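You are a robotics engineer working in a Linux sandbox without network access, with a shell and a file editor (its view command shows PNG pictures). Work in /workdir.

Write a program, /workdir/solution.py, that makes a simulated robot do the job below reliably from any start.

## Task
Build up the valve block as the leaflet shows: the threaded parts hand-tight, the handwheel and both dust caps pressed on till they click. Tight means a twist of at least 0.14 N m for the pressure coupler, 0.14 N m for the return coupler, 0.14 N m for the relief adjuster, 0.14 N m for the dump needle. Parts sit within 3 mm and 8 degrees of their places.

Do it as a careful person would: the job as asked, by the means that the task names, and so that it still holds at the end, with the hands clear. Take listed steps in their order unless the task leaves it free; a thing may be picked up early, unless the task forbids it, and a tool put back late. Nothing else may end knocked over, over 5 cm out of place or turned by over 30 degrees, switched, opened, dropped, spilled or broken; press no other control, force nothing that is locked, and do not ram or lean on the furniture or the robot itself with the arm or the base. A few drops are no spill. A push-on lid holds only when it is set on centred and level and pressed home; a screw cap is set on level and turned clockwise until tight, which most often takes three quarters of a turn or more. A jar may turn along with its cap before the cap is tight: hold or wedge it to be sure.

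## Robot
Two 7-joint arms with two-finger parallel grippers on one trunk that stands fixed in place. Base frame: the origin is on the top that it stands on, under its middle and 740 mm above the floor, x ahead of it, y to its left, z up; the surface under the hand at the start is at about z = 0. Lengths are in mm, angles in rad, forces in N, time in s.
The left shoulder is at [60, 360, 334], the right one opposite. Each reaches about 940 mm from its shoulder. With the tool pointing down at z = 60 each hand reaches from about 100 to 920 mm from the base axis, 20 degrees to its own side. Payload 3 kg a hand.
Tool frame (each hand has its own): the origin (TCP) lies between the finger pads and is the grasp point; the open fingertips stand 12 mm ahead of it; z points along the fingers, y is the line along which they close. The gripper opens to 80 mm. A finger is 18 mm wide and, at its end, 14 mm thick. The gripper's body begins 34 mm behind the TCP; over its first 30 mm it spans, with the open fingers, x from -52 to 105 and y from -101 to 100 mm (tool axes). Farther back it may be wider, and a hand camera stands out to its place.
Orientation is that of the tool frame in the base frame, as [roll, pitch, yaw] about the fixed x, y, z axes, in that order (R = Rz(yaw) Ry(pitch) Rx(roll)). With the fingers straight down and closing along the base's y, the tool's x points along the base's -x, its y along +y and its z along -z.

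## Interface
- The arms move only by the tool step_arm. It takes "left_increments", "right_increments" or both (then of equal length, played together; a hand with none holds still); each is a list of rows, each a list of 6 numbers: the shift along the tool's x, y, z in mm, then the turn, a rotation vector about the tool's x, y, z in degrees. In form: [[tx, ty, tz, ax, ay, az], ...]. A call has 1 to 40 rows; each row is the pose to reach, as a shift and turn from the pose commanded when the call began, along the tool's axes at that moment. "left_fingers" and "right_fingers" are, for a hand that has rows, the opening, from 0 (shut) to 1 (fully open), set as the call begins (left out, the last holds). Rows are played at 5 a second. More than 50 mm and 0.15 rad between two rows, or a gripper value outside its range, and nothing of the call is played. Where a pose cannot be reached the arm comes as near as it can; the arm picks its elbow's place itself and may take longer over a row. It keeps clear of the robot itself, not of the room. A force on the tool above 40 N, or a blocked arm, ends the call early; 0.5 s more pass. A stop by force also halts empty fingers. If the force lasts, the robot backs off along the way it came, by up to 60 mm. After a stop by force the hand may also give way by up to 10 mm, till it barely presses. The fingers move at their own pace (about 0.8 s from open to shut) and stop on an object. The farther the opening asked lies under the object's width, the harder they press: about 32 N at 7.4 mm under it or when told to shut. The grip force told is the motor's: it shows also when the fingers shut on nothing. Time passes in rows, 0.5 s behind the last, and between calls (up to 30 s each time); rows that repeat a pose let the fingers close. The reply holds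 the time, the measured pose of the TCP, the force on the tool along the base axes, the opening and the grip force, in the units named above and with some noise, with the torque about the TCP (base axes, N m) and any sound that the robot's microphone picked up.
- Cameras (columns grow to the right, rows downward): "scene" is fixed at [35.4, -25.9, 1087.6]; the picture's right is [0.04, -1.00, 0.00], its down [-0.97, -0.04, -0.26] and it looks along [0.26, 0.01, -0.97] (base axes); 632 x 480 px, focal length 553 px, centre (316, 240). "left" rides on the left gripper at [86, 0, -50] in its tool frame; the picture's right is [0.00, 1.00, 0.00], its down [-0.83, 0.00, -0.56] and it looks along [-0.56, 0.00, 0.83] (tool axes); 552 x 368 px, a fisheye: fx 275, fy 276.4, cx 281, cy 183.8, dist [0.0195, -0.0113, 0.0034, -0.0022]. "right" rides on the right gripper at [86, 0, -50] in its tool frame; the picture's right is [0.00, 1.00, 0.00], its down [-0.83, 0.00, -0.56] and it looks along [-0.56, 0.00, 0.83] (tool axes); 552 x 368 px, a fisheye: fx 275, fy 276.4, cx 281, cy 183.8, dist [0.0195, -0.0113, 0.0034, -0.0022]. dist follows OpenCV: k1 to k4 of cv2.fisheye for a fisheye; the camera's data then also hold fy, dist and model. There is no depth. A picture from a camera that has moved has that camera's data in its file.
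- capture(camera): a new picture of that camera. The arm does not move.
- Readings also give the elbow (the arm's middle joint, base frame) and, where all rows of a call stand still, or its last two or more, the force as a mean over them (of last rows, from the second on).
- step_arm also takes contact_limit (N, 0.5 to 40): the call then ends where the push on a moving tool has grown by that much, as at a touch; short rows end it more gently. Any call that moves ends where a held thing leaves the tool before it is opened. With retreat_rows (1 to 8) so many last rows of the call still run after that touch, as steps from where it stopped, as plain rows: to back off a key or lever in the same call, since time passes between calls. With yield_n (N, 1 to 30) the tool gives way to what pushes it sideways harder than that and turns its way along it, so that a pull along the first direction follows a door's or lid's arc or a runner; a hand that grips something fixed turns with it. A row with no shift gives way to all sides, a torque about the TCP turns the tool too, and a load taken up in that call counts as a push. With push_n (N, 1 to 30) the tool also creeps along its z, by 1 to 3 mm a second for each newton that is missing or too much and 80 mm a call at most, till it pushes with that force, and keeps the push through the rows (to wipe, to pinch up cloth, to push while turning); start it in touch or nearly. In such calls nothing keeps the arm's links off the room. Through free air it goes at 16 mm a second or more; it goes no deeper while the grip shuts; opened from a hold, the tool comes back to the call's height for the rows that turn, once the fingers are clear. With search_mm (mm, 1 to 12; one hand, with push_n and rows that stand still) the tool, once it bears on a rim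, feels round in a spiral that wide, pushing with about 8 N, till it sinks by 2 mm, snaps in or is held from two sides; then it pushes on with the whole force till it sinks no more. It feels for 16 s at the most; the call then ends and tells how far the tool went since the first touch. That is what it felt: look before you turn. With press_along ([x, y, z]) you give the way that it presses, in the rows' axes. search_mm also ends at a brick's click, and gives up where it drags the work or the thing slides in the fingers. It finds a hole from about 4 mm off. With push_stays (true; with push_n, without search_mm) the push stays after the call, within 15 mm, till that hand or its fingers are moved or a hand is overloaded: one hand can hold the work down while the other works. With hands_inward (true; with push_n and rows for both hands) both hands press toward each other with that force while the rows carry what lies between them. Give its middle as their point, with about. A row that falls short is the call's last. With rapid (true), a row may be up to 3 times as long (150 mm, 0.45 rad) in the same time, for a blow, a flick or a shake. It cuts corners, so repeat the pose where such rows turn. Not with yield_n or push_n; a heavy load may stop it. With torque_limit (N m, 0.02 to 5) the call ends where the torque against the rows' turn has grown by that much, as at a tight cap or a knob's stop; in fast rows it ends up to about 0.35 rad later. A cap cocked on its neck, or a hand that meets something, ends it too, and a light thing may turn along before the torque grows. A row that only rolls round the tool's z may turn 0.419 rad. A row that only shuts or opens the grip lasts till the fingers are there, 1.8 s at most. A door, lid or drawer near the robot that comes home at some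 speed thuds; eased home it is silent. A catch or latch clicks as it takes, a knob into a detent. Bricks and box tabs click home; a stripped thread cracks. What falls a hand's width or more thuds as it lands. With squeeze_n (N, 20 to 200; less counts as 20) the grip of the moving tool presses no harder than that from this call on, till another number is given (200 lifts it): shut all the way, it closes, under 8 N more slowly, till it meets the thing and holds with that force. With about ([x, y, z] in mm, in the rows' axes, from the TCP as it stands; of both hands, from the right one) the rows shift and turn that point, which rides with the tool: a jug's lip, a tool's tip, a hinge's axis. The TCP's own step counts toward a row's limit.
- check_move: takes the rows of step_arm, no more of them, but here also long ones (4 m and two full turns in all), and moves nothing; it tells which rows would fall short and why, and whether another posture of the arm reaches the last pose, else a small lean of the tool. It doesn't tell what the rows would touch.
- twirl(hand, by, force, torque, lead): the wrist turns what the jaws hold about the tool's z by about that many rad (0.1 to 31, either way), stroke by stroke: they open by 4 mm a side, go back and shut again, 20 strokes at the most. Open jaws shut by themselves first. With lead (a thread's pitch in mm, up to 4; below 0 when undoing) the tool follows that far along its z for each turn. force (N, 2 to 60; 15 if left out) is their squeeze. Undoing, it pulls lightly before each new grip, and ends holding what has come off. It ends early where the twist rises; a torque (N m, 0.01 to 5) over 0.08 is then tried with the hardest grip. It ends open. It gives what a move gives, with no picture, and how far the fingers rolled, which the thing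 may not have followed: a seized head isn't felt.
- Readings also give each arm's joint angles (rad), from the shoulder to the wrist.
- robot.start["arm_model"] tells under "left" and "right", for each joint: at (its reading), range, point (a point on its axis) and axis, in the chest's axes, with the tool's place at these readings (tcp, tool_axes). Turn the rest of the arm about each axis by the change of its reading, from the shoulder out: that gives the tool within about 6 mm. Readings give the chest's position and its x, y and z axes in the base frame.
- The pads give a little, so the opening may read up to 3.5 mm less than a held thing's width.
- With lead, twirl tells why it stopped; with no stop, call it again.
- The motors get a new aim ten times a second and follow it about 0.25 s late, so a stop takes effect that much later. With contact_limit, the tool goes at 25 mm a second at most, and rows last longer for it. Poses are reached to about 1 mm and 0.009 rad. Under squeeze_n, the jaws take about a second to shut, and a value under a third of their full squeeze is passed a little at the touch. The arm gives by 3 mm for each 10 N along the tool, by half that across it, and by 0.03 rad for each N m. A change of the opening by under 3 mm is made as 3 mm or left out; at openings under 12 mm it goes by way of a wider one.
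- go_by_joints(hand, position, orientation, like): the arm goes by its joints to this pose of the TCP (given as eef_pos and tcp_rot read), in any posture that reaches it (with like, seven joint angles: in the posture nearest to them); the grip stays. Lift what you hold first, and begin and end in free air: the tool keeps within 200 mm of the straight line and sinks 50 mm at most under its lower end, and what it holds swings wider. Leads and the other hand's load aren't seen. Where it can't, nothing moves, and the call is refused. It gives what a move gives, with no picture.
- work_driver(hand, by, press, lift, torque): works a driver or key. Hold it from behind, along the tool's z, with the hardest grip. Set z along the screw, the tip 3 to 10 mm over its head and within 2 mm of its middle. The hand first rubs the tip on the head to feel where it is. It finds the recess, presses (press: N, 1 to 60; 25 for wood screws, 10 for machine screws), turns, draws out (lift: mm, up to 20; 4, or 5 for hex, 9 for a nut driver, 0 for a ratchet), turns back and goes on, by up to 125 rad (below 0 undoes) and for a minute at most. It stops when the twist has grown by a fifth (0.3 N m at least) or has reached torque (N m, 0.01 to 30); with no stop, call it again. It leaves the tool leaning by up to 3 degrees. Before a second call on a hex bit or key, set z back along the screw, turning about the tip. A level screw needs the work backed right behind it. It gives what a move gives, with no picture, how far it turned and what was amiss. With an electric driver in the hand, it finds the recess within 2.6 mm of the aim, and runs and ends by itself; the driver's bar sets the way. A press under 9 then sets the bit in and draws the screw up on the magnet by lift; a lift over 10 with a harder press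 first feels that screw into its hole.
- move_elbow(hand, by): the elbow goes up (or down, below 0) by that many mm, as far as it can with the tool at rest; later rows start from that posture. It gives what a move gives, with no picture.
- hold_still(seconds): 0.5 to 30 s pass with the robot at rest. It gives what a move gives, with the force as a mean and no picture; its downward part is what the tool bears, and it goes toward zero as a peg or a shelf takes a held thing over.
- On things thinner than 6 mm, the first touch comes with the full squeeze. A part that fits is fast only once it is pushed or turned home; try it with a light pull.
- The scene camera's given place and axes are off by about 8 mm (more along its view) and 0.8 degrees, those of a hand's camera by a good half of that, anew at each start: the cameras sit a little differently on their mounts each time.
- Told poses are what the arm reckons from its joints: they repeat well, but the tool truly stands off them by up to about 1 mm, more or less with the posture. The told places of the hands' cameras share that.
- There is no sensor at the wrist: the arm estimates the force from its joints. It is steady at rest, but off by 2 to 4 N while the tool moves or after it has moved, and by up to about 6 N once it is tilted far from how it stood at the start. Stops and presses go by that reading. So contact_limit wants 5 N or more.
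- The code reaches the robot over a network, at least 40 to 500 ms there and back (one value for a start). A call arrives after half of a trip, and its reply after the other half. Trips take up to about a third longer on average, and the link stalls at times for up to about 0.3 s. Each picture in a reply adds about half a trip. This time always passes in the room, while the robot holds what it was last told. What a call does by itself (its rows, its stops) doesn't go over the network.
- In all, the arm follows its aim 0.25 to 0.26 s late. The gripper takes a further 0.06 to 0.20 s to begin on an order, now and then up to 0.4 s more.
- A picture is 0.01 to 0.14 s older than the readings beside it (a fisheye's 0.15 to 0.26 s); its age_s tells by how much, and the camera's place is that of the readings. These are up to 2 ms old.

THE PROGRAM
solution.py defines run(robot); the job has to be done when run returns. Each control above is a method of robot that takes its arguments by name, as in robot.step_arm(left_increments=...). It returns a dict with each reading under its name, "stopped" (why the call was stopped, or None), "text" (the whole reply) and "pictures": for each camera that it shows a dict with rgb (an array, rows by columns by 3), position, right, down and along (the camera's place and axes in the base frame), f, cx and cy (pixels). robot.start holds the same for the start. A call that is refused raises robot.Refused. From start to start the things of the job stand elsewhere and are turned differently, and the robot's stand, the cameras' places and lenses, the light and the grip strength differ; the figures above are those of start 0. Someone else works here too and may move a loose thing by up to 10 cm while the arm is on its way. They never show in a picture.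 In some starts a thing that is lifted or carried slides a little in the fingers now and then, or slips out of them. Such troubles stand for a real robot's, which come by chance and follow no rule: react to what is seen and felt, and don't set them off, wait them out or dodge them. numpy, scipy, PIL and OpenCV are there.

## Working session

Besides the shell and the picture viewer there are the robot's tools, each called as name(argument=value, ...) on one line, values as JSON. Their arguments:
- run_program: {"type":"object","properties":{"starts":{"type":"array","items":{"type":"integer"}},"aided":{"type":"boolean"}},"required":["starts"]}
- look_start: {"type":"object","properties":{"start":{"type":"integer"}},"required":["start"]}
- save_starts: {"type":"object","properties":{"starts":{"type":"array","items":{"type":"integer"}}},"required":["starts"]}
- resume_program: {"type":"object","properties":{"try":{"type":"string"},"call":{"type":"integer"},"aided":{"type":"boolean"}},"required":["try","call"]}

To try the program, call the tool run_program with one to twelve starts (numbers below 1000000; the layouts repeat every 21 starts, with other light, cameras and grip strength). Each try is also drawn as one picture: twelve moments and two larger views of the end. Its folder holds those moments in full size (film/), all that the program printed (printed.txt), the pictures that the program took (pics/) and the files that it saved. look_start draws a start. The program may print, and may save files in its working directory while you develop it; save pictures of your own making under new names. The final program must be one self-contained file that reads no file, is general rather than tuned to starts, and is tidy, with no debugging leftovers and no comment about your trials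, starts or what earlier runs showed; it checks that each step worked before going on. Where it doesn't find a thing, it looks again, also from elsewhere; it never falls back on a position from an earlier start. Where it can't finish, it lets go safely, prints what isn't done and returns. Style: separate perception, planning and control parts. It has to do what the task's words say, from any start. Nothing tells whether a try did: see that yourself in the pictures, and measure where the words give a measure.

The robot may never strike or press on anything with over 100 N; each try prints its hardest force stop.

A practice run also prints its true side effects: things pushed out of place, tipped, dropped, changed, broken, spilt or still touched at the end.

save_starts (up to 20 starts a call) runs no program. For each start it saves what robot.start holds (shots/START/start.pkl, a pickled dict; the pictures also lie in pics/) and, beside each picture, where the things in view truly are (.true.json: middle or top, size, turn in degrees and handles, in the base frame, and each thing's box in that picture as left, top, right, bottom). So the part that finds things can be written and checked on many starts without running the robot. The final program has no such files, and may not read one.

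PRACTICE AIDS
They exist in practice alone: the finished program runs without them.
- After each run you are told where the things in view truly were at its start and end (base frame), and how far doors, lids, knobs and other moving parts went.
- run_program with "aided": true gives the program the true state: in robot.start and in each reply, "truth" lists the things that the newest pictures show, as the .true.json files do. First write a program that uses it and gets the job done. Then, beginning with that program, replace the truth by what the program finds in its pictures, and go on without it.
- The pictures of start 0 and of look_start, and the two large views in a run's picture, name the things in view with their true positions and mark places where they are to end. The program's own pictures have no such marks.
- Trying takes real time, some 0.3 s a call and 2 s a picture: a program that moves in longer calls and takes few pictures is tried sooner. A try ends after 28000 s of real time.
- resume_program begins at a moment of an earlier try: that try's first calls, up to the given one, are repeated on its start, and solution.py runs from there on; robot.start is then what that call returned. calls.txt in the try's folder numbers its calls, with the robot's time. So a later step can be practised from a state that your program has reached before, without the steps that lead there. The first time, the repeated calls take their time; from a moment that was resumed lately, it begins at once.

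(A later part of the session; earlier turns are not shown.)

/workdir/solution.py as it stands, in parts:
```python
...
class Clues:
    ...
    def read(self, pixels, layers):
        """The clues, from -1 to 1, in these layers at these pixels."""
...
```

run_program(starts=[7,9,8,18,1,6], aided=true)

```text
start 7: the program ran to its end; ended at 3362 s after 1894 calls; force stops 0; side effects: vb cap red on the floor; picture: runs/029_start7/film.png
truly, at the start (base frame, mm): check poppet middle [418.0, 185.0, 21.0], turned -44.0 degrees; check spring middle [400.0, 114.0, 16.0], turned -17.0 degrees; check poppet middle [409.0, 9.0, 21.0], turned 8.0 degrees; check spring middle [409.0, -37.0, 16.0], turned -80.0 degrees; relief poppet middle [160.0, 49.0, 21.0], turned 64.0 degrees; relief spring middle [172.0, 95.0, 16.0], turned -158.0 degrees; pressure coupler middle [148.0, -210.0, 33.0], turned -55.0 degrees; return coupler middle [173.0, -104.0, 28.0], turned 129.0 degrees; relief adjuster middle [169.0, -287.0, 19.0], turned 49.0 degrees; dump needle middle [273.0, -388.0, 28.0], turned -109.0 degrees; pressure dust cap middle [418.0, -341.0, 9.0], turned 82.0 degrees; return dust cap middle [326.0, -364.0, 12.0], turned 60.0 degrees; dump handwheel middle [40.0, 187.0, 9.0], turned 5.0 degrees; leaflet middle [563.0, 77.0, 133.0], turned -96.0 degrees; coupler board middle [290.0, -215.0, 12.0], turned -90.0 degrees; poppet board middle [290.0, 255.0, 10.0], turned -90.0 degrees
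truly, at the end (base frame, mm): pressure coupler middle [318.0, 56.0, 83.0], turned -10.0 degrees; return coupler middle [318.0, -16.0, 78.0], turned 160.0 degrees; relief adjuster middle [262.0, 56.0, 69.0], turned -128.0 degrees; return dust cap middle [326.0, -364.0, 12.0], turned 60.0 degrees; dump handwheel middle [262.0, -16.0, 95.0], turned 20.0 degrees
237 #153 FORCED NUDGE check poppet [413.3 246.2  21. ]
262 #173 check poppet at P: forced drop
370 #252 check poppet at T: forced drop
438 #292 check poppet at T: the fingers closed on nothing where the check poppet seemed to be
573 #382 relief poppet at RELIEF: forced drop
619 #414 FORCED NUDGE check spring [409.5 158.9   6.8]
645 #435 check spring at P: forced drop
837 #542 check spring at T: forced drop
936 #624 relief spring at RELIEF: forced drop
985 #658 FORCED NUDGE relief spring [148.8  98.1   8.3]
1298 #801 return coupler at T: forced drop
1538 #903 relief adjuster at RELIEF: the hand did not get all the way down to the relief adjuster
1623 #938 relief adjuster at RELIEF: found no way for the hand to its work
1668 #959 no nudge found no room for the hand at its work
2036 #1074 dump needle at DUMP: stopped in row 28 (left hand): the arm was blocked (arm near the other arm); the commanded pose is now the measured one
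2114 #1114 dump needle at DUMP: forced drop
2492 #1281 FORCED NUDGE pressure dust cap [ 459.7 -376.6    9. ]
2519 #1301 pressure dust cap at P: forced drop
3347 #1871 Stopped: cannot find the pressure dust cap.
3362 #1873 Not done: pressure dust cap at P, return dust cap at T.
3362 #1873 cpu 469 mem 601

start 9: the program ran to its end; ended at 3102 s after 1300 calls; force stops 0; side effects: none; picture: runs/029_start9/film.png
truly, at the start (base frame, mm): check poppet middle [60.0, -81.0, 21.0], turned -11.0 degrees; check spring middle [336.0, -88.0, 16.0], turned 21.0 degrees; check poppet middle [54.0, -148.0, 21.0], turned -23.0 degrees; check spring middle [376.0, -271.0, 16.0], turned -179.0 degrees; relief poppet middle [340.0, -353.0, 21.0], turned 3.0 degrees; relief spring middle [407.0, -181.0, 16.0], turned 1.0 degrees; return coupler middle [105.0, -606.0, 28.0], turned 27.0 degrees; relief adjuster middle [274.0, -669.0, 19.0], turned -153.0 degrees; dump needle middle [50.0, -580.0, 28.0], turned 26.0 degrees; pressure dust cap middle [206.0, -618.0, 9.0], turned -39.0 degrees; return dust cap middle [413.0, -535.0, 12.0], turned -26.0 degrees; leaflet middle [553.0, -255.0, 133.0], turned -97.0 degrees
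truly, at the end (base frame, mm): pressure coupler middle [268.0, -194.0, 83.0], turned -57.0 degrees; return coupler middle [268.0, -266.0, 78.0], turned 60.0 degrees; relief adjuster middle [212.0, -194.0, 69.0], turned 105.0 degrees; dump needle middle [212.0, -266.0, 70.0], turned -150.0 degrees; pressure dust cap middle [268.0, -194.0, 119.0], turned 79.0 degrees; return dust cap middle [268.0, -266.0, 100.0], turned 46.0 degrees; dump handwheel middle [212.0, -266.0, 95.0], turned -92.0 degrees
445 #227 check poppet at T: forced drop
588 #298 FORCED NUDGE check poppet [445.8 158.6   6. ]
947 #475 check spring at T: forced drop
1219 #620 pressure coupler at P: forced drop
1423 #681 return coupler at T: forced drop
1493 #718 FORCED NUDGE return coupler [ 125.3 -527.4   13. ]
1842 #843 relief adjuster at RELIEF: forced drop
2158 #953 dump needle at DUMP: forced drop
2212 #986 FORCED NUDGE dump needle [  37.6 -659.4   12. ]
2817 #1147 FORCED NUDGE pressure dust cap [ 147.8 -627.7    9. ]
2856 #1169 pressure dust cap at P: forced drop
3102 #1283 The valve block is built up.
3102 #1283 cpu 274 mem 575

start 8: the program ran to its end; ended at 3836 s after 1658 calls; force stops 0; side effects: none; picture: runs/029_start8/film.png
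truly, at the start (base frame, mm): check poppet middle [363.0, 98.0, 31.0], turned 1.0 degrees; check spring middle [194.0, 298.0, 16.0], turned -58.0 degrees; check poppet middle [395.0, 62.0, 21.0], turned -27.0 degrees; check spring middle [135.0, 31.0, 16.0], turned 180.0 degrees; relief poppet middle [115.0, 219.0, 21.0], turned 169.0 degrees; relief spring middle [471.0, 361.0, 16.0], turned 95.0 degrees; pressure coupler middle [417.0, -46.0, 33.0], turned -174.0 degrees; return coupler middle [423.0, -101.0, 13.0], turned 57.0 degrees; relief adjuster middle [144.0, -120.0, 19.0], turned 32.0 degrees; dump needle middle [180.0, 32.0, 28.0], turned -95.0 degrees; pressure dust cap middle [400.0, -473.0, 9.0], turned -75.0 degrees; return dust cap middle [383.0, -141.0, 12.0], turned 83.0 degrees; dump handwheel middle [293.0, 431.0, 9.0], turned 172.0 degrees; leaflet middle [552.0, 37.0, 133.0], turned -91.0 degrees; poppet board middle [290.0, 255.0, 10.0], turned -90.0 degrees
truly, at the end (base frame, mm): pressure coupler middle [318.0, 56.0, 83.0], turned -159.0 degrees; return coupler middle [318.0, -16.0, 78.0], turned 0.0 degrees; relief adjuster middle [262.0, 56.0, 69.0], turned 35.0 degrees; dump needle middle [262.0, -16.0, 70.0], turned 30.0 degrees; pressure dust cap middle [318.0, 56.0, 119.0], turned 115.0 degrees; return dust cap middle [318.0, -16.0, 101.0], turned 83.0 degrees; dump handwheel middle [262.0, -16.0, 95.0], turned 152.0 degrees
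370 #193 check poppet at T: forced drop
524 #274 relief poppet at RELIEF: forced drop
589 #309 FORCED NUDGE relief poppet [112.3 182.4  21. ]
779 #415 check spring at T: forced drop
843 #449 FORCED NUDGE check spring [270. -33.  76.]
948 #507 relief spring at RELIEF: the relief spring is no longer where it was
1019 #546 relief spring at RELIEF: forced drop
1661 #819 FORCED NUDGE return coupler [416.6 -23.5  13. ]
1709 #840 return coupler at T: forced drop
2281 #1025 FORCED NUDGE dump needle [152.   54.8  28. ]
2682 #1150 dump handwheel at DUMP: forced drop
2699 #1159 dump handwheel at DUMP: it is not in its port
2822 #1202 dump handwheel at DUMP: the hand did not get all the way down to the dump handwheel
2833 #1209 dump handwheel at DUMP: found no room for the hand at its work
3220 #1391 no nudge found no room for the hand at its work
3240 #1399 dump handwheel at DUMP: found no room for the hand at its work
3442 #1487 pressure dust cap at P: forced drop
3460 #1496 pressure dust cap at P: it is not in its port
3551 #1537 FORCED NUDGE pressure dust cap [415.1 157.3   9. ]
3836 #1658 The valve block is built up.
3836 #1658 cpu 1242 mem 622

start 18: the program ran to its end; ended at 2552 s after 1326 calls; force stops 0; side effects: none; picture: runs/029_start18/film.png
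truly, at the start (base frame, mm): check poppet middle [298.0, 436.0, 21.0], turned 163.0 degrees; check spring middle [132.0, 214.0, 16.0], turned 106.0 degrees; check poppet middle [356.0, 21.0, 31.0], turned -169.0 degrees; check spring middle [144.0, -33.0, 16.0], turned 115.0 degrees; relief poppet middle [175.0, 154.0, 21.0], turned -68.0 degrees; relief spring middle [348.0, 131.0, 26.0], turned -157.0 degrees; pressure coupler middle [419.0, -153.0, 33.0], turned 159.0 degrees; return coupler middle [330.0, -377.0, 28.0], turned 155.0 degrees; relief adjuster middle [207.0, -369.0, 19.0], turned -155.0 degrees; dump needle middle [259.0, -423.0, 28.0], turned -65.0 degrees; pressure dust cap middle [124.0, -187.0, 9.0], turned -89.0 degrees; return dust cap middle [425.0, -84.0, 12.0], turned 8.0 degrees; dump handwheel middle [390.0, 293.0, 9.0], turned -150.0 degrees; leaflet middle [597.0, 74.0, 133.0], turned -81.0 degrees; coupler board middle [290.0, -215.0, 12.0], turned -90.0 degrees; poppet board middle [290.0, 255.0, 10.0], turned -90.0 degrees
truly, at the end (base frame, mm): pressure coupler middle [318.0, 56.0, 83.0], turned -171.0 degrees; return coupler middle [318.0, -16.0, 78.0], turned -88.0 degrees; relief adjuster middle [262.0, 56.0, 69.0], turned 160.0 degrees; dump needle middle [262.0, -16.0, 70.0], turned -30.0 degrees; pressure dust cap middle [318.0, 56.0, 119.0], turned -75.0 degrees; return dust cap middle [318.0, -16.0, 100.0], turned 53.0 degrees; dump handwheel middle [262.0, -16.0, 95.0], turned 165.0 degrees
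236 #149 FORCED NUDGE check poppet [298.6 503.8  21. ]
276 #172 check poppet at P: forced drop
549 #327 relief poppet at RELIEF: forced drop
739 #427 check spring at P: forced drop
870 #522 FORCED NUDGE check spring [ 81.5 123.2   6.8]
938 #567 check spring at T: forced drop
1090 #657 relief spring at RELIEF: forced drop
1415 #810 return coupler at T: forced drop
1477 #848 FORCED NUDGE return coupler [ 455.5 -364.9   13. ]
1997 #1036 dump needle at DUMP: forced drop
2468 #1257 return dust cap at T: forced drop
2552 #1313 The valve block is built up.
2552 #1313 cpu 218 mem 359

start 1: the program ran to its end; ended at 5150 s after 2313 calls; force stops 1, the hardest at 40 N; side effects: none; picture: runs/029_start1/film.png
truly, at the start (base frame, mm): check poppet middle [128.0, 115.0, 21.0], turned -166.0 degrees; check spring middle [264.0, 50.0, 26.0], turned 174.0 degrees; check poppet middle [361.0, -67.0, 31.0], turned -152.0 degrees; check spring middle [423.0, 80.0, 16.0], turned 175.0 degrees; relief poppet middle [107.0, -31.0, 21.0], turned -39.0 degrees; relief spring middle [195.0, 88.0, 8.0], turned -108.0 degrees; pressure coupler middle [158.0, 24.0, 33.0], turned 179.0 degrees; return coupler middle [400.0, -24.0, 28.0], turned 177.0 degrees; relief adjuster middle [324.0, -448.0, 19.0], turned 131.0 degrees; dump needle middle [510.0, -371.0, 28.0], turned 92.0 degrees; pressure dust cap middle [75.0, -95.0, 9.0], turned 168.0 degrees; return dust cap middle [176.0, -231.0, 12.0], turned 59.0 degrees; dump handwheel middle [445.0, 297.0, 9.0], turned 76.0 degrees; leaflet middle [580.0, -86.0, 133.0], turned -96.0 degrees; poppet board middle [290.0, 205.0, 10.0], turned -90.0 degrees; coupler board middle [290.0, -265.0, 12.0], turned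 -90.0 degrees
truly, at the end (base frame, mm): pressure coupler middle [318.0, 6.0, 83.0], turned 150.0 degrees; return coupler middle [318.0, -66.0, 78.0], turned -91.0 degrees; relief adjuster middle [262.0, 6.0, 69.0], turned -156.0 degrees; pressure dust cap middle [318.0, 6.0, 117.0], turned -119.0 degrees; return dust cap middle [586.0, -681.0, 13.0], turned 133.0 degrees; dump handwheel middle [262.0, -66.0, 95.0], turned -14.0 degrees
332 #157 FORCED NUDGE check poppet [102.4 150.5  21. ]
384 #185 check poppet at P: forced drop
438 #218 check poppet at P: it stood 30 mm too high
751 #334 check poppet at T: forced drop
904 #414 relief poppet at RELIEF: forced drop
987 #455 relief poppet at RELIEF: the part slipped out of the fingers
1066 #496 relief poppet at RELIEF: the fingers closed on nothing where the relief poppet seemed to be
1123 #527 FORCED NUDGE relief poppet [173.7 -36.3   7.4]
1134 #534 relief poppet at RELIEF: found no room for the hand at its work
1225 #577 relief poppet at RELIEF: the part slipped out of the fingers
1371 #644 relief poppet at RELIEF: the part slipped out of the fingers
1920 #898 check spring at P: forced drop
2056 #976 check spring at T: forced drop
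2081 #990 check spring at T: it is not in its port
2150 #1025 FORCED NUDGE check spring [384.3 -77.3  66.8]
2672 #1239 return coupler at T: forced drop
2755 #1278 FORCED NUDGE return coupler [434.1  44.5  13. ]
3190 #1415 relief adjuster at RELIEF: the turning was stopped: the force on the tool changed by as much as was asked; the commanded pose is now the measured one
3690 #1563 dump handwheel at DUMP: forced drop
3912 #1682 return dust cap at T: forced drop
5133 #2289 Stopped: cannot find the return dust cap.
5150 #2291 Not done: return dust cap at T.
5150 #2291 cpu 578 mem 435

start 6: the program ran to its end; ended at 4002 s after 1943 calls; force stops 1, the hardest at 44 N; side effects: vb adjuster on the floor; picture: runs/029_start6/film.png
truly, at the start (base frame, mm): check poppet middle [355.0, 130.0, 31.0], turned -170.0 degrees; relief poppet middle [401.0, 205.0, 21.0], turned -138.0 degrees; relief spring middle [285.0, 373.0, 16.0], turned 148.0 degrees; pressure coupler middle [393.0, -103.0, 33.0], turned 159.0 degrees; return coupler middle [412.0, 39.0, 28.0], turned 31.0 degrees; relief adjuster middle [409.0, -355.0, 19.0], turned 176.0 degrees; dump needle middle [111.0, -199.0, 28.0], turned 48.0 degrees; pressure dust cap middle [435.0, -338.0, 9.0], turned -138.0 degrees; dump handwheel middle [84.0, 178.0, 9.0], turned -66.0 degrees; leaflet middle [562.0, 56.0, 133.0], turned -94.0 degrees; poppet board middle [290.0, 255.0, 10.0], turned -90.0 degrees; coupler board middle [290.0, -215.0, 12.0], turned -90.0 degrees
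truly, at the end (base frame, mm): relief poppet middle [262.0, 56.0, 51.0], turned -169.0 degrees; relief spring middle [263.0, 56.0, 58.0], turned 114.0 degrees; pressure coupler middle [318.0, 56.0, 83.0], turned -15.0 degrees; return coupler middle [318.0, -16.0, 78.0], turned 179.0 degrees; dump needle middle [111.0, -199.0, 28.0], turned 48.0 degrees; pressure dust cap middle [436.0, -338.0, 9.0], turned -138.0 degrees; return dust cap middle [159.0, -421.0, 12.0], turned -110.0 degrees; dump handwheel middle [84.0, 178.0, 9.0], turned -66.0 degrees
381 #199 check poppet at T: forced drop
426 #225 check poppet at T: found no room for the hand at its work
781 #395 check spring at P: forced drop
803 #409 check spring at P: it is not in its port
944 #481 check spring at P: the check spring at P does not go in
1087 #560 check spring at P: the check spring at P does not go in
1688 #875 pressure coupler at P: forced drop
1743 #907 FORCED NUDGE pressure coupler [370.6  18.7  75. ]
1782 #927 pressure coupler at P: found no room for the hand at its work
2068 #1027 return coupler at T: forced drop
2128 #1063 FORCED NUDGE return coupler [ 524.6 -402.8   13. ]
2380 #1157 relief adjuster at RELIEF: the part slipped out of the fingers
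2438 #1192 relief adjuster at RELIEF: the part slipped out of the fingers
2508 #1233 relief adjuster at RELIEF: forced drop
2540 #1248 relief adjuster at RELIEF: it is not in its port
2723 #1321 FORCED NUDGE relief adjuster [283.9 386.3  36. ]
3977 #1937 Stopped: cannot find the relief adjuster.
4001 #1939 Not done: relief adjuster at RELIEF, dump needle at DUMP, dump handwheel at DUMP, pressure dust cap at P, return dust cap at T.
4001 #1939 cpu 590 mem 607
```

```bash
cd /workdir; show(){ awk -v a=$2 -v b=$3 '{c=$2; sub("#","",c); if (c+0>=a && c+0<=b) print}' runs/$1/log.txt | cut -c1-${4:-190}; }; show 029_start7 1060 1080 | tail -22; echo; show 029_start1 430 660 | grep -v "LOWERED\|=====" | grep -v "step_arm.*  $" | head -70
```

```text
 2009.4 #1061     step_arm left [ 291.5 -361.8  103.9] yaw-1 w 79.5 F [-2.6, -1.5, 1.3] M [0.19, -0.41, 0.17]   
 2019.2 #1068 inspect dump needle c[ 272.4 -387.8   28. ] tilt0.0 m0.50 s1361 ERR[-0.6  0.2  0. ] ttilt0
 2019.2 #1068 plan ('left', 'pitch 0>0', 'w24.0 o43.6 cost 1.0 1.1 tot 5.0', 'to', [262.0, -16.0, 78.0]) cpu 332
 2025.4 #1070   !! go_by_joints left the robot refused: it found no way there; nothing moved [ 350.  -354.3  135.3] [0.96, 0.97, 0.34, 1.13, -0.24, 1.07, -0.66] [1.01, 1.09, 0.5, 1.03, -0.49
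 2026.9 #1071   !! go_by_joints left the robot refused: it found no way there; nothing moved [ 309.5 -372.7  119.7] [0.99, 1.03, 0.42, 1.08, -0.36, 1.1, -1.15] [1.01, 1.09, 0.5, 1.03, -0.49,
 2034.3 #1073     step_arm left [ 274.  -386.4  107.8] yaw3 w 79.5 F [-0.8, -0.1, -1.9] M [0.12, -0.08, 0.08]  stopped in row 28 (left hand): the arm was blocked (arm near the other arm); th
 2036.3 #1074 PRINT dump needle at DUMP: stopped in row 28 (left hand): the arm was blocked (arm near the other arm); the commanded pose is now the measured one
 2036.3 #1074 ===== dump needle at DUMP
 2036.3 #1074   !! go_by_joints left the robot refused: it found no way there; nothing moved [ 309.3 -372.3  120.5] [0.98, 1.03, 0.43, 1.09, -0.38, 1.09, -1.14] [1.11, 0.94, 0.22, 1.13, -0.1
 2042.2 #1076     step_arm left [ 288.5 -356.6  134.4] yaw16 w 79.5 F [-0.3, -0.1, -0.7] M [-0.01, 0.01, 0.05]   
 2042.2 #1076   !! go_by_joints left the robot refused: it found no way there; nothing moved [ 288.5 -356.6  134.4] [0.9, 1.03, 0.59, 1.11, -0.47, 1.22, -1.43] [1.37, 0.95, -0.18, 1.19, 0.32
 2043.6 #1077   !! go_by_joints left the robot refused: it found no way there; nothing moved [ 281.7 -332.8  173.3] [1.0, 0.88, 0.38, 1.17, -0.22, 1.29, -1.72] [1.18, 0.92, 0.1, 1.18, 0.05, 
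 2048.3 #1079     step_arm left [ 267.8 -336.4  124.4] yaw-7 w 79.5 F [-1.4, -1.5, -0.5] M [0.35, -0.21, -0.08]   
 2048.3 #1079   !! go_by_joints left the robot refused: it found no way there; nothing moved [ 267.8 -336.4  124.4] [0.9, 0.99, 0.55, 1.18, -0.34, 1.25, -1.87] [1.37, 0.95, -0.18, 1.19, 0.32
 2048.3 #1079   !! go_by_joints left the robot refused: it found no way there; nothing moved [ 267.8 -336.4  124.4] [0.9, 0.99, 0.55, 1.18, -0.34, 1.25, -1.87] [1.24, 0.94, 0.03, 1.17, 0.16,

  952.1 #437 searched relief poppet ['relief poppet c[200.  -24.7  21. ] tilt0.0 m0.67 s1668 ERR[1.  0.3 0. ] ttilt0']
  968.6 #445 inspect relief poppet c[200.  -24.3  21. ] tilt0.0 m0.66 s998 ERR[1.  0.7 0. ] ttilt0
  968.6 #445 plan ('left', 'pitch 0>0', 'w9.0 o26.4 cost 0.0 1.6 tot 2.4', 'to', [262.0, 6.0, 78.0]) cpu 187
  977.6 #450 confirm relief poppet c[200.  -24.6  21. ] tilt0.0 m0.69 s1544 ERR[-0.7  0.8  0. ] ttilt0
  986.9 #455   !! step_arm left the part slipped out of the fingers [199.7 -23.9 112.7] [1.02, 0.06, 0.2, 2.7, -0.03, 0.39, 0.72] 0
  986.9 #455 PRINT relief poppet at RELIEF: the part slipped out of the fingers
 1017.8 #473 searched relief poppet ['relief poppet c[160.9 -29.5   7.4] tilt98.0 m0.59 s1775 ERR[-0.1 -0.5  0.4] ttilt98']
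 1033.4 #481 inspect relief poppet c[160.9 -29.1   7.4] tilt98.0 m0.59 s1084 ERR[-0.1 -0.1  0.4] ttilt98
 1033.4 #481 plan None cpu 192
 1033.4 #481 plan ('left', 'pitch 0>0', 'w9.0 o80.0 cost 8.2 3.0 tot 16.8', 'to', [519.0, 390.0, 15.0]) cpu 195
 1033.4 #481   !! go_by_joints left the robot refused: it found no way there; nothing moved [141.5 -46.8 100.8] [1.69, 0.12, -0.3, 2.66, -0.26, 0.39, -1.23] [1.91, 0.06, -0.42, 2.54, -0.06, 
 1056.1 #491 confirm relief poppet c[160.9 -29.1   7.4] tilt98.0 m0.63 s1665 ERR[ 0.1  0.  -0.4] ttilt98
 1065.9 #496 PRINT relief poppet at RELIEF: the fingers closed on nothing where the relief poppet seemed to be
 1092.9 #513 searched relief poppet ['relief poppet c[173.7 -36.7   7.4] tilt98.0 m0.58 s1603 ERR[0.7 0.3 0.4] ttilt98']
 1104.0 #519 inspect relief poppet c[173.7 -36.3   7.4] tilt98.0 m0.63 s1164 ERR[0.7 0.7 0.4] ttilt98
 1104.0 #519 nudge
 1120.4 #526     step_arm left [233.6 -36.9  48. ] yaw-69 w 80.0 F [1.8, -1.8, 3.3] M [0.29, 0.22, 0.12]  stopped in row 5 (left hand): contact 
 1122.9 #527 PRINT FORCED NUDGE relief poppet [173.7 -36.3   7.4]
 1133.5 #534 inspect relief poppet c[173.7 -36.7   7.4] tilt98.0 m0.63 s1154 ERR[0.7 0.3 0.4] ttilt98
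 1133.5 #534 plan None cpu 204
 1133.5 #534 plan None cpu 205
 1133.5 #534 plan None cpu 207
 1133.5 #534 plan None cpu 208
 1133.5 #534 PRINT relief poppet at RELIEF: found no room for the hand at its work
 1133.5 #534 plan ('left', 'pitch 14>0', 'w42.0 o56.0 cost 7.5 2.5 tot 11.4', 'to', [480.0, 268.0, 16.0]) cpu 210
 1133.5 #534 plan ('left', 'pitch 0>0', 'w30.0 o50.5 cost 0.0 2.0 tot 3.5', 'to', [540.0, 390.0, 47.0]) cpu 211
 1155.2 #541 inspect pressure coupler c[157.8  24.   33. ] tilt0.0 m0.55 s2593 ERR[-0.2  0.   0. ] ttilt0
 1155.2 #541 plan ('left', 'pitch 0>0', 'w30.0 o50.5 cost 0.0 2.0 tot 3.5', 'to', [540.0, 390.0, 47.0]) cpu 213
 1163.3 #546 confirm pressure coupler c[158.1  24.   33. ] tilt0.0 m0.57 s4163 ERR[ 0.  -0.1 -0. ] ttilt0
 1173.7 #551 set_down
 1201.6 #566 inspect relief poppet c[173.7 -36.3   7.4] tilt98.0 m0.62 s1152 ERR[0.7 0.7 0.4] ttilt98
 1201.6 #566 plan None cpu 217
 1201.6 #566 plan ('left', 'pitch 17>0', 'w42.0 o56.0 cost 7.5 3.5 tot 12.8', 'to', [419.0, 448.0, 16.0]) cpu 220
 1213.8 #571 confirm relief poppet c[173.7 -36.6   7.4] tilt98.0 m0.64 s1746 ERR[ 0.8 -0.3 -0.1] ttilt98
 1223.9 #576 set_down
 1225.3 #577   !! go_by_joints left the part slipped out of the fingers [149.1 -39.6  94.9] [1.88, 0.14, -0.49, 2.66, -0.61, 0.41, -1.03] [1.6, 0.0, -0.61, 2.71, -0.45, 0.49, -0.41]
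 1225.3 #577 PRINT relief poppet at RELIEF: the part slipped out of the fingers
 1256.7 #595 searched relief poppet ['relief poppet c[155.1 -72.4   7.4] tilt98.0 m0.59 s1730 ERR[1.1 0.6 0.4] ttilt98']
 1267.1 #601 inspect relief poppet c[154.7 -72.8   7.4] tilt98.0 m0.61 s1123 ERR[0.7 0.2 0.4] ttilt98
 1267.1 #601 plan None cpu 228
 1267.1 #601 plan ('left', 'pitch 11>0', 'w42.0 o56.0 cost 7.5 3.1 tot 12.3', 'to', [420.0, 451.0, 16.0]) cpu 233
 1267.1 #601   !! go_by_joints left the robot refused: it found no way there; nothing moved [181.5 -51.8  97.7] [1.74, 0.17, -0.34, 2.64, 1.26, 0.22, 1.4] [2.32, 0.23, -0.84, 2.55, 0.24, 0.3
 1283.1 #603   !! go_by_joints left the robot refused: it found no way there; nothing moved [ 209.6 -101.3  145.9] [2.13, 0.16, -0.81, 2.56, 0.39, 0.3, 1.71] [2.35, 0.3, -0.86, 2.58, 0.12, 0
 1293.0 #609 confirm relief poppet c[155.  -73.1   7.4] tilt98.0 m0.64 s1686 ERR[-1.  -0.3 -0.2] ttilt98
 1303.3 #614 set_down
 1334.1 #630 inspect relief poppet c[419.7 450.8   7.4] tilt98.0 m0.58 s1077 ERR[-0.3  0.8  0.4] ttilt98
 1334.1 #630 plan ('left', 'pitch 16>82', 'w9.0 o26.4 cost 0.6 2.5 tot 5.8', 'to', [253.0, 1.0, 79.0]) cpu 245
 1354.2 #636 confirm relief poppet c[419.7 450.8   7.4] tilt98.0 m0.59 s1530 ERR[ 0.5  0.6 -0.5] ttilt98
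 1363.7 #641 insert
 1370.7 #644   !! go_by_joints left the part slipped out of the fingers [360.1  99.4 174. ] [0.52, 0.04, -0.21, 2.7, 1.42, 1.2, -0.01] [0.39, 0.24, 0.14, 2.65, 1.53, 1.4, 0.26]
 1370.7 #644 PRINT relief poppet at RELIEF: the part slipped out of the fingers
```

```bash
cd /workdir && wc -l src/*.py && ls runs | tail -5 && ls dev && cat src/*.py dev/w1.py > solution.py && python -c "import ast;ast.parse(open('solution.py').read())" && echo ok
```

```text
   158 src/00_head.py
   269 src/10_parts.py
   143 src/20_view.py
   118 src/25_scene.py
   341 src/30_match.py
   265 src/40_kin.py
   411 src/45_plan.py
   212 src/50_rig.py
   131 src/60_look.py
   152 src/70_work.py
   137 src/80_job.py
  2337 total
029_start18
029_start6
029_start7
029_start8
029_start9
base.py
cam.py
d1.py
d2.py
drop.py
e1.py
e10.py
e11.py
e12.py
e13.py
e14.py
e2.py
e3.py
e4.py
e5.py
e6.py
e7.py
e8.py
e9.py
kin.py
rig0.py
rs.py
w1.py
ok
```

```bash
cd /workdir && cat src/00_head.py src/10_parts.py
```

```text
"""Builds up the valve block as its leaflet shows.

Layout of this file: geometry and the catalogue of parts, perception, planning, control, the job.
Lengths are in mm, in the robot's base frame unless a name says otherwise; angles in degrees,
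joint angles in rad.
"""
import warnings
from contextlib import contextmanager, suppress
from copy import deepcopy
from dataclasses import dataclass, field, replace
from functools import lru_cache
from itertools import compress, product

import cv2
import numpy as np
from scipy import ndimage
from scipy.optimize import least_squares
from scipy.sparse.csgraph import dijkstra
from scipy.spatial.transform import Rotation

HANDS = ("left", "right")
UP = np.array([0.0, 0.0, 1.0])
DOWN = np.diag([-1.0, 1.0, -1.0])            # fingers down, hand camera on the robot's side
RANDOM = np.random.default_rng(0)

warnings.filterwarnings("ignore", "Gimbal lock")                 # any of the equivalent angles will do


class Trouble(Exception):
    """A step did not work out; the message says which and how."""


# ======================================================================================
# Geometry
# ======================================================================================

def turn(axis, degrees):
    """The rotation about x, y or z by this angle, or the rotations by these angles."""
    return Rotation.from_rotvec(np.multiply.outer(np.radians(degrees), np.eye(3)["xyz".index(axis)])).as_matrix()


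def unit(v):
    v = np.asarray(v, float)
    return v / np.maximum(np.linalg.norm(v, axis=-1, keepdims=True), 1e-9)


def nearest_rotation(matrix):
    u, _, vt = np.linalg.svd(matrix)
    return u @ vt


def frame_along(axis):
    """A rotation whose third column is this axis, and whose second column is level."""
    side = np.cross(UP, axis)
    side = unit(side) if np.linalg.norm(side) > 1e-4 else np.array([0.0, 1.0, 0.0])
    return np.column_stack([np.cross(side, axis), side, axis])


def angle_between(a, b):
    return float(np.degrees(np.arccos(np.clip(unit(a) @ unit(b), -1, 1))))


@dataclass
class Pose:
    p: np.ndarray
    R: np.ndarray

    def __matmul__(self, other):
        return Pose(self.p + self.R @ other.p, self.R @ other.R)

    def apply(self, points):
        return np.asarray(points, float) @ self.R.T + self.p

    def inverse(self):
        return Pose(-self.R.T @ self.p, self.R.T)

    def shifted(self, by):
        return Pose(self.p + by, self.R)

    @property
    def z(self):
        return self.R[:, 2]


def nudged(figures):
    """A motion, from three shifts and a rotation vector in degrees."""
    return Pose(np.array(figures[:3], float), cv2.Rodrigues(np.radians(np.array(figures[3:6], float)))[0])


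def figures_of(motion):
    return np.r_[motion.p, Rotation.from_matrix(motion.R).as_rotvec(degrees=True)]


@dataclass
class Solid:
    """A box with rounded upright edges; with the largest rounding it is a cylinder."""
    pose: Pose
    half: tuple
    rounding: float = 0.0

    def grown(self, by):
        return Solid(self.pose, tuple(half + by for half in self.half), self.rounding + by)


def box(frame, low, high, rounding=0.0):
    low, high = np.array(low, float), np.array(high, float)
    return Solid(Pose(frame.apply((low + high) / 2), frame.R), tuple((high - low) / 2), rounding)


def cylinder(frame, radius, low, high):
    return box(frame, (-radius, -radius, low), (radius, radius, high), radius)


def level(x, y, z=0.0, yaw=0.0):
    return Pose(np.array([x, y, z], float), turn("z", yaw))


def distance_to(solids, points):
    """Signed distance from each point to the nearest of the solids."""
    nearest = np.full(points.shape[:-1], np.inf)
    for solid in solids:
        local = np.abs((points - solid.pose.p) @ solid.pose.R) - solid.half
        x, y, z = local[..., 0] + solid.rounding, local[..., 1] + solid.rounding, local[..., 2]
        flat = np.hypot(np.maximum(x, 0), np.maximum(y, 0)) + np.minimum(np.maximum(x, y), 0) - solid.rounding
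        gap = np.hypot(np.maximum(flat, 0), np.maximum(z, 0)) + np.minimum(np.maximum(flat, z), 0)
        nearest = np.minimum(nearest, gap)
    return nearest


def first_hit(solids, origin, rays):
    """How far each unit ray goes till it meets one of the solids, and which one it meets."""
    depth, which = np.full(rays.shape[:-1], np.inf), np.full(rays.shape[:-1], -1)
    for index, solid in enumerate(solids):
        start, way = (origin - solid.pose.p) @ solid.pose.R, rays @ solid.pose.R + 1e-12
        a, b = (-start - solid.half) / way, (-start + solid.half) / way
        enter, leave = np.minimum(a, b), np.maximum(a, b)
        enter = np.maximum(np.maximum(enter[..., 0], enter[..., 1]), enter[..., 2])
        leave = np.minimum(np.minimum(leave[..., 0], leave[..., 1]), leave[..., 2])
        if solid.rounding == solid.half[0]:
            flat = way[..., 0] ** 2 + way[..., 1] ** 2
            middle = -(way[..., 0] * start[..., 0] + way[..., 1] * start[..., 1]) / flat
            outside = start[..., 0] ** 2 + start[..., 1] ** 2 - solid.rounding ** 2
            chord = np.sqrt(np.maximum(middle ** 2 - outside / flat, 0))
            enter, leave = np.maximum(enter, middle - chord), np.minimum(leave, middle + chord)
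        met = (enter < leave) & (enter > 0) & (enter < depth)
        depth[met], which[met] = enter[met], index
    return depth, which


def in_sight(solids, eye, points, slack=1.5):
    """Which points have none of the solids between them and the eye."""
    towards = points - eye
    return first_hit(solids, eye, unit(towards))[0] > np.linalg.norm(towards, axis=-1) - slack


def grid(*axes):
    """All combinations of the values along each axis, one to a row."""
    return np.stack(np.meshgrid(*axes, indexing="ij"), -1).reshape(-1, len(axes)).astype(float)


# ======================================================================================
# The catalogue: parts, fixtures and the leaflet's steps
# ======================================================================================

@dataclass(frozen=True, eq=False)
class Kind:
    """A sort of part: a stack of round bands from its foot up."""
    name: str
    finish: str
    bands: tuple                             # each as top and radius, and its finish if that differs
    grip: float                              # the height at which the fingers take it best
    spots: tuple = (None, None)              # radius and finish of a disc on its foot, and on its top
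    hexagon: int = -1                        # the band that is six-sided; its radius is to the flats
    lean: float = 0.0                        # when it lies, its top end sinks by this angle
    reversible: bool = False                 # both its ends are alike
    hollow: bool = False                     # its ends differ in little more than the hollow in its foot

    @property
    def height(self):
        return self.bands[-1][0]

    @property
    def radius(self):
        return max(radius for _, _, radius in self.sections())

    @property
    def size(self):
        """How far it reaches from its centre."""
        return np.hypot(self.radius, self.height / 2)

    @property
    def twirl_opening(self):
        return 2.32 * self.radius_at(self.grip - 8) + 10

    def sections(self):
        """Bottom, top and outermost radius of each band."""
        bottoms = [0] + [band[0] for band in self.bands]
        return [(bottom, top, radius / np.cos(np.pi / 6) if index == self.hexagon else radius)
                for index, (bottom, (top, radius, *_)) in enumerate(zip(bottoms, self.bands))]

    def radius_at(self, heights):
        tops, radii = np.array([band[:2] for band in self.bands]).T
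        return radii[np.minimum(np.searchsorted(tops, heights), len(tops) - 1)]

    def depth(self, axis):
        """How far it reaches down from its centre when its axis points this way."""
        ends = np.array([section[:2] for section in self.sections()]) - self.height / 2
        return (np.array([[band[1]] for band in self.bands]) * np.hypot(*axis[:2]) - ends * axis[2]).max()

    def resting(self, floor_point, yaw, tilt):
        """Its pose when it rests with its middle over this point, tilted so far towards this yaw."""
        R = turn("z", yaw) @ turn("y", tilt)
        return Pose(floor_point + self.depth(R[:, 2]) * UP - R[:, 2] * self.height / 2, R)


CHECK_POPPET = Kind("check poppet", "steel", ((2, 5), (12, 7), (42, 3.5)), 36, lean=7)
RELIEF_POPPET = Kind("relief poppet", "brass", ((2, 6), (12, 8.5), (42, 4.5)), 36, lean=8)
CHECK_SPRING = Kind("check spring", "coil", ((32, 6.8),), 26, spots=((4.3, "coil"),) * 2, reversible=True)
RELIEF_SPRING = Kind("relief spring", "red", ((32, 8.3),), 26, spots=((5.3, "red"),) * 2, reversible=True)
PRESSURE_COUPLER = Kind("pressure coupler", "brass", ((9, 10), (24, 13.5), (32, 12), (56, 15), (66, 12, "steel")), 46,
                        spots=((7.5, "black"), (8.5, "black")), hexagon=1)
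RETURN_COUPLER = Kind("return coupler", "steel", ((9, 10), (24, 13.5), (37, 12), (56, 9)), 39,
                      spots=((7.5, "black"), (4.8, "black")), hexagon=1, lean=7)
ADJUSTER = Kind("relief adjuster", "black", ((9, 11.5), (38, 16)), 34, spots=((9, "black"), (7.5, "red")))
NEEDLE = Kind("dump needle", "steel", ((7, 2.5), (17, 9), (32, 12), (44, 8), (56, 5)), 35, hexagon=2)
WHEEL = Kind("dump handwheel", "yellow", ((17, 20),), 15, spots=((5.3, "yellow"), (6.8, "black")))
RED_CAP = Kind("pressure dust cap", "red", ((18, 15.2),), 15, spots=((12.3, "red"), None), hollow=True)
BLUE_CAP = Kind("return dust cap", "blue", ((19, 12.5), (23, 13.3)), 17, spots=((9.5, "blue"), None), hollow=True)

PORTS = {"P": (28, 36, 10.4), "T": (28, -36, 10.4), "RELIEF": (-28, 36, 12), "DUMP": (-28, -36, 9.6)}


@dataclass(frozen=True)
class Step:
    """A part to be fitted: its foot is brought down to `entry`, and ends at the height `home`."""
    kind: Kind
    port: str
    fastening: str
    entry: float
    home: float

    def __str__(self):
        return f"{self.kind.name} at {self.port}"


STEPS = (
    Step(CHECK_POPPET, "P", "none", 38, 30), Step(CHECK_POPPET, "T", "none", 38, 30),
    Step(RELIEF_POPPET, "RELIEF", "none", 38, 30),
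    Step(CHECK_SPRING, "P", "none", 48, 42), Step(CHECK_SPRING, "T", "none", 48, 42),
    Step(RELIEF_SPRING, "RELIEF", "none", 48, 42),
    Step(PRESSURE_COUPLER, "P", "screw", 56, 50.5), Step(RETURN_COUPLER, "T", "screw", 56, 50.5),
    Step(ADJUSTER, "RELIEF", "screw", 56, 51), Step(NEEDLE, "DUMP", "screw", 48, 42),
    Step(WHEEL, "DUMP", "press", 88, 86),
    Step(RED_CAP, "P", "press", 112, 108.5), Step(BLUE_CAP, "T", "press", 91.5, 88.5),
)
KINDS = tuple(dict.fromkeys(step.kind for step in STEPS))
TIGHT = 0.25                                 # N m; safely over the 0.14 that the leaflet asks for
THREAD_PITCH = 1.5
PRESS_FORCE = 30
SEAT_TOLERANCE = 3.0
ATTEMPTS, SEARCHES = 12, 4
PROBES = [np.zeros(3)] + [radius * turn("z", yaw + 25 * radius)[:, 0] for radius in (1.1, 2.2) for yaw in range(0, 720, 144)]


@dataclass(frozen=True, eq=False)
class Fixture:
    """A box that stands on the bench, with holes (x, y, radius) in its top."""
    name: str
    size: tuple                              # half its length, half its width, its height
    corner: float
    aside: float                             # how far to the left of the block its place is
    holes: tuple


BLOCK = Fixture("valve block", (57.5, 72.5, 60), 6, 0, tuple(PORTS.values()))
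POPPET_BOARD = Fixture("poppet board", (55, 85, 20), 10, 235,
                       tuple((x, y, r) for x in (28, -28) for y, r in ((55, 7.7), (0, 7.7), (-55, 9.2))))
COUPLER_BOARD = Fixture("coupler board", (62, 75, 24), 10, -235,
                        ((32, 38, 10.7), (32, -38, 10.7), (-32, 38, 12.2), (-32, -38, 9.7)))
FIXTURES = (BLOCK, POPPET_BOARD, COUPLER_BOARD)
LEAFLET_WIDTH, LEAFLET_HEIGHT, LEAFLET_LEAN = 420, 297, 27
WORK_AREA = ((-290, -600, 0), (330, 600, 0))  # corners, from the block, of what the hands can serve of the bench
LOOSE_HEIGHT = 78                            # no loose part stands taller than this


@dataclass(eq=False)
class Item:
    """A part as it was seen: the pose of its foot, with z along the part."""
    kind: Kind
    pose: Pose
    support: float = 0.0                     # how much of the pictures it accounts for
    match: float = 0.0                       # that as a share of what it would at best

    @property
    def centre(self):
        return self.pose.apply((0, 0, self.kind.height / 2))

    @property
    def top(self):
        return self.centre[2] + self.kind.depth(-self.pose.z)

    @property
    def bottom(self):
        return self.centre[2] - self.kind.depth(self.pose.z)

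    @property
    def tilt(self):
        return angle_between(self.pose.z, UP)

    @property
    def stands(self):
        """On its foot or on its head."""
        return abs(self.tilt - 90) > 82

    def reversed(self):
        return Item(self.kind, self.pose @ Pose(self.kind.height * UP, turn("y", 180)), self.support, self.match)

    def solids(self):
        return [cylinder(self.pose, radius, bottom, top) for bottom, top, radius in self.kind.sections()]

    def hull(self):
        return cylinder(self.pose, self.kind.radius, 0, self.kind.height)


def lacking(items):
    """The kinds of which the job takes more than there are among these parts."""
    return [kind for kind in KINDS if sum(item.kind is kind for item in items) < sum(step.kind is kind for step in STEPS)]


@dataclass
class Bench:
    """What is known of the things on the bench."""
    block: Pose = None
    leaflet: Pose = None                     # the middle of its lower edge, x pointing behind it
    loose: list = field(default_factory=list)
    fitted: list = field(default_factory=list)

    def unfitted(self):
        return lacking(self.fitted)

    def missing(self):
        return lacking(self.fitted + self.loose)

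    def place(self, fixture):
        return self.block @ level(0, fixture.aside)

    def seat(self, step, height):
        return self.block @ level(*PORTS[step.port][:2], height)

    def stack(self, step):
        """The parts that are at a step's port."""
        return [item for item in self.fitted if np.linalg.norm((item.pose.p - self.seat(step, 0).p)[:2]) < 10]

    def mouth(self, step):
        """The height of the topmost thing at a step's port."""
        return max([BLOCK.size[2]] + [item.top for item in self.stack(step)])

    def bodies(self):
        """The block, the boards and the block's base plate."""
        solids = [box(self.place(f), (-f.size[0], -f.size[1], 0), f.size, f.corner) for f in FIXTURES]
        return solids + [box(self.block, (-72.5, -112.5, 0), (72.5, 112.5, 10))]

    def hardware(self):
        """The clamps and bolts that hold the block."""
        block = self.block
        return ([box(block, (-12.5, -95, 10), (12.5, 95, 27))]
                + [cylinder(block @ level(0, y), 6, 10, 33) for y in (-83.5, 83.5)]
                + [cylinder(block @ level(x, y), 7, 10, 16) for x, y in grid((-63.5, 63.5), (-103.5, 103.5))])

    def stand(self, margin=0.0):
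        """The leaflet and its stand."""
        face, side = Pose(self.leaflet.p, self.leaflet.R @ turn("y", LEAFLET_LEAN)), LEAFLET_WIDTH / 2 + margin
        return [box(face, (-margin, -side, -20), (60, side, LEAFLET_HEIGHT + margin)),
                box(self.leaflet, (60, -side, 0), (195 + margin, side, 120))]

    def furniture(self):
        """The sign on its post at the bench's far corner, and the things on the next bench."""
        return [box(self.block, (410, -900, 0), (900, -190, 720)), box(self.block, (-400, -2000, 0), (500, -950, 320))]

    def mat(self):
        return box(self.block, (-370, -670, -200), (440, 655, 200))

    def holes(self):
        return [cylinder(self.place(f) @ level(x, y), radius + 2, f.size[2] - 1, f.size[2] + 1)
                for f in FIXTURES for x, y, radius in f.holes]

    def prints(self):
        """Where there are coloured marks that are no parts: on the leaflet and on the block's sides."""
        return self.stand(8) + [box(self.block, (-60, -75, 12), (60, 75, 59))]

    def fixed(self):
        return self.bodies() + self.hardware() + (self.stand() if self.leaflet else [])

    def parts(self):
        return [solid for item in self.loose + self.fitted for solid in item.solids()]

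    def obstacles(self, without=()):
        if self.leaflet is None:
            return [box(level(0, 0), (-500, -1500, 0), (1500, 1500, LEAFLET_HEIGHT)),
                    box(level(0, 0), (650, -1500, 0), (1500, 100, 720))]
        return (self.bodies() + self.hardware() + self.stand(4) + self.furniture()
                + [item.hull() for item in self.loose if item not in without]
                + [solid for item in self.fitted if item not in without for solid in item.solids()
                   if solid.pose.p[2] + solid.half[2] > BLOCK.size[2]])

    def has_room_for(self, item):
        """Whether a part could be where it seems to be, clear of the other things and resting on something."""
        axis = item.pose.apply(np.outer(np.linspace(2, item.kind.height - 2, 7), UP))
        solids = self.bodies() + self.hardware()[:1] + self.stand() + self.parts()
        return distance_to(solids, axis).min() > 0 and -3 < item.bottom - self.floor_under(item) < 2

    def props(self, item):
        """Whether there is something that a part touches and could lean on."""
        rims = np.vstack([ring(radius, z) for bottom, top, radius in item.kind.sections() for z in np.linspace(bottom, top, 4)])
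        rims = item.pose.apply(rims[:, :3])
        return distance_to(self.fixed() + self.parts(), rims[rims[:, 2] > rims[:, 2].min() + 5]).min() < 2.5

    def floor_under(self, item):
        """The height of the highest face under a part that it may rest on."""
        ends = item.pose.apply(np.outer((0, 0.5, 1), UP) * item.kind.height)
        floors = self.floor((ends[:, None] + grid((-5, 0, 5), (-5, 0, 5), (0,))).reshape(-1, 3))
        return floors[floors < item.bottom + 4].max(initial=0)

    def floor(self, points):
        """The height of what a part would stand on at these places."""
        above = np.c_[points[:, :2], np.full(len(points), 100.0)]
        return 100 - np.minimum(first_hit(self.bodies(), above, np.tile(-UP, (len(points), 1)))[0], 100)
```

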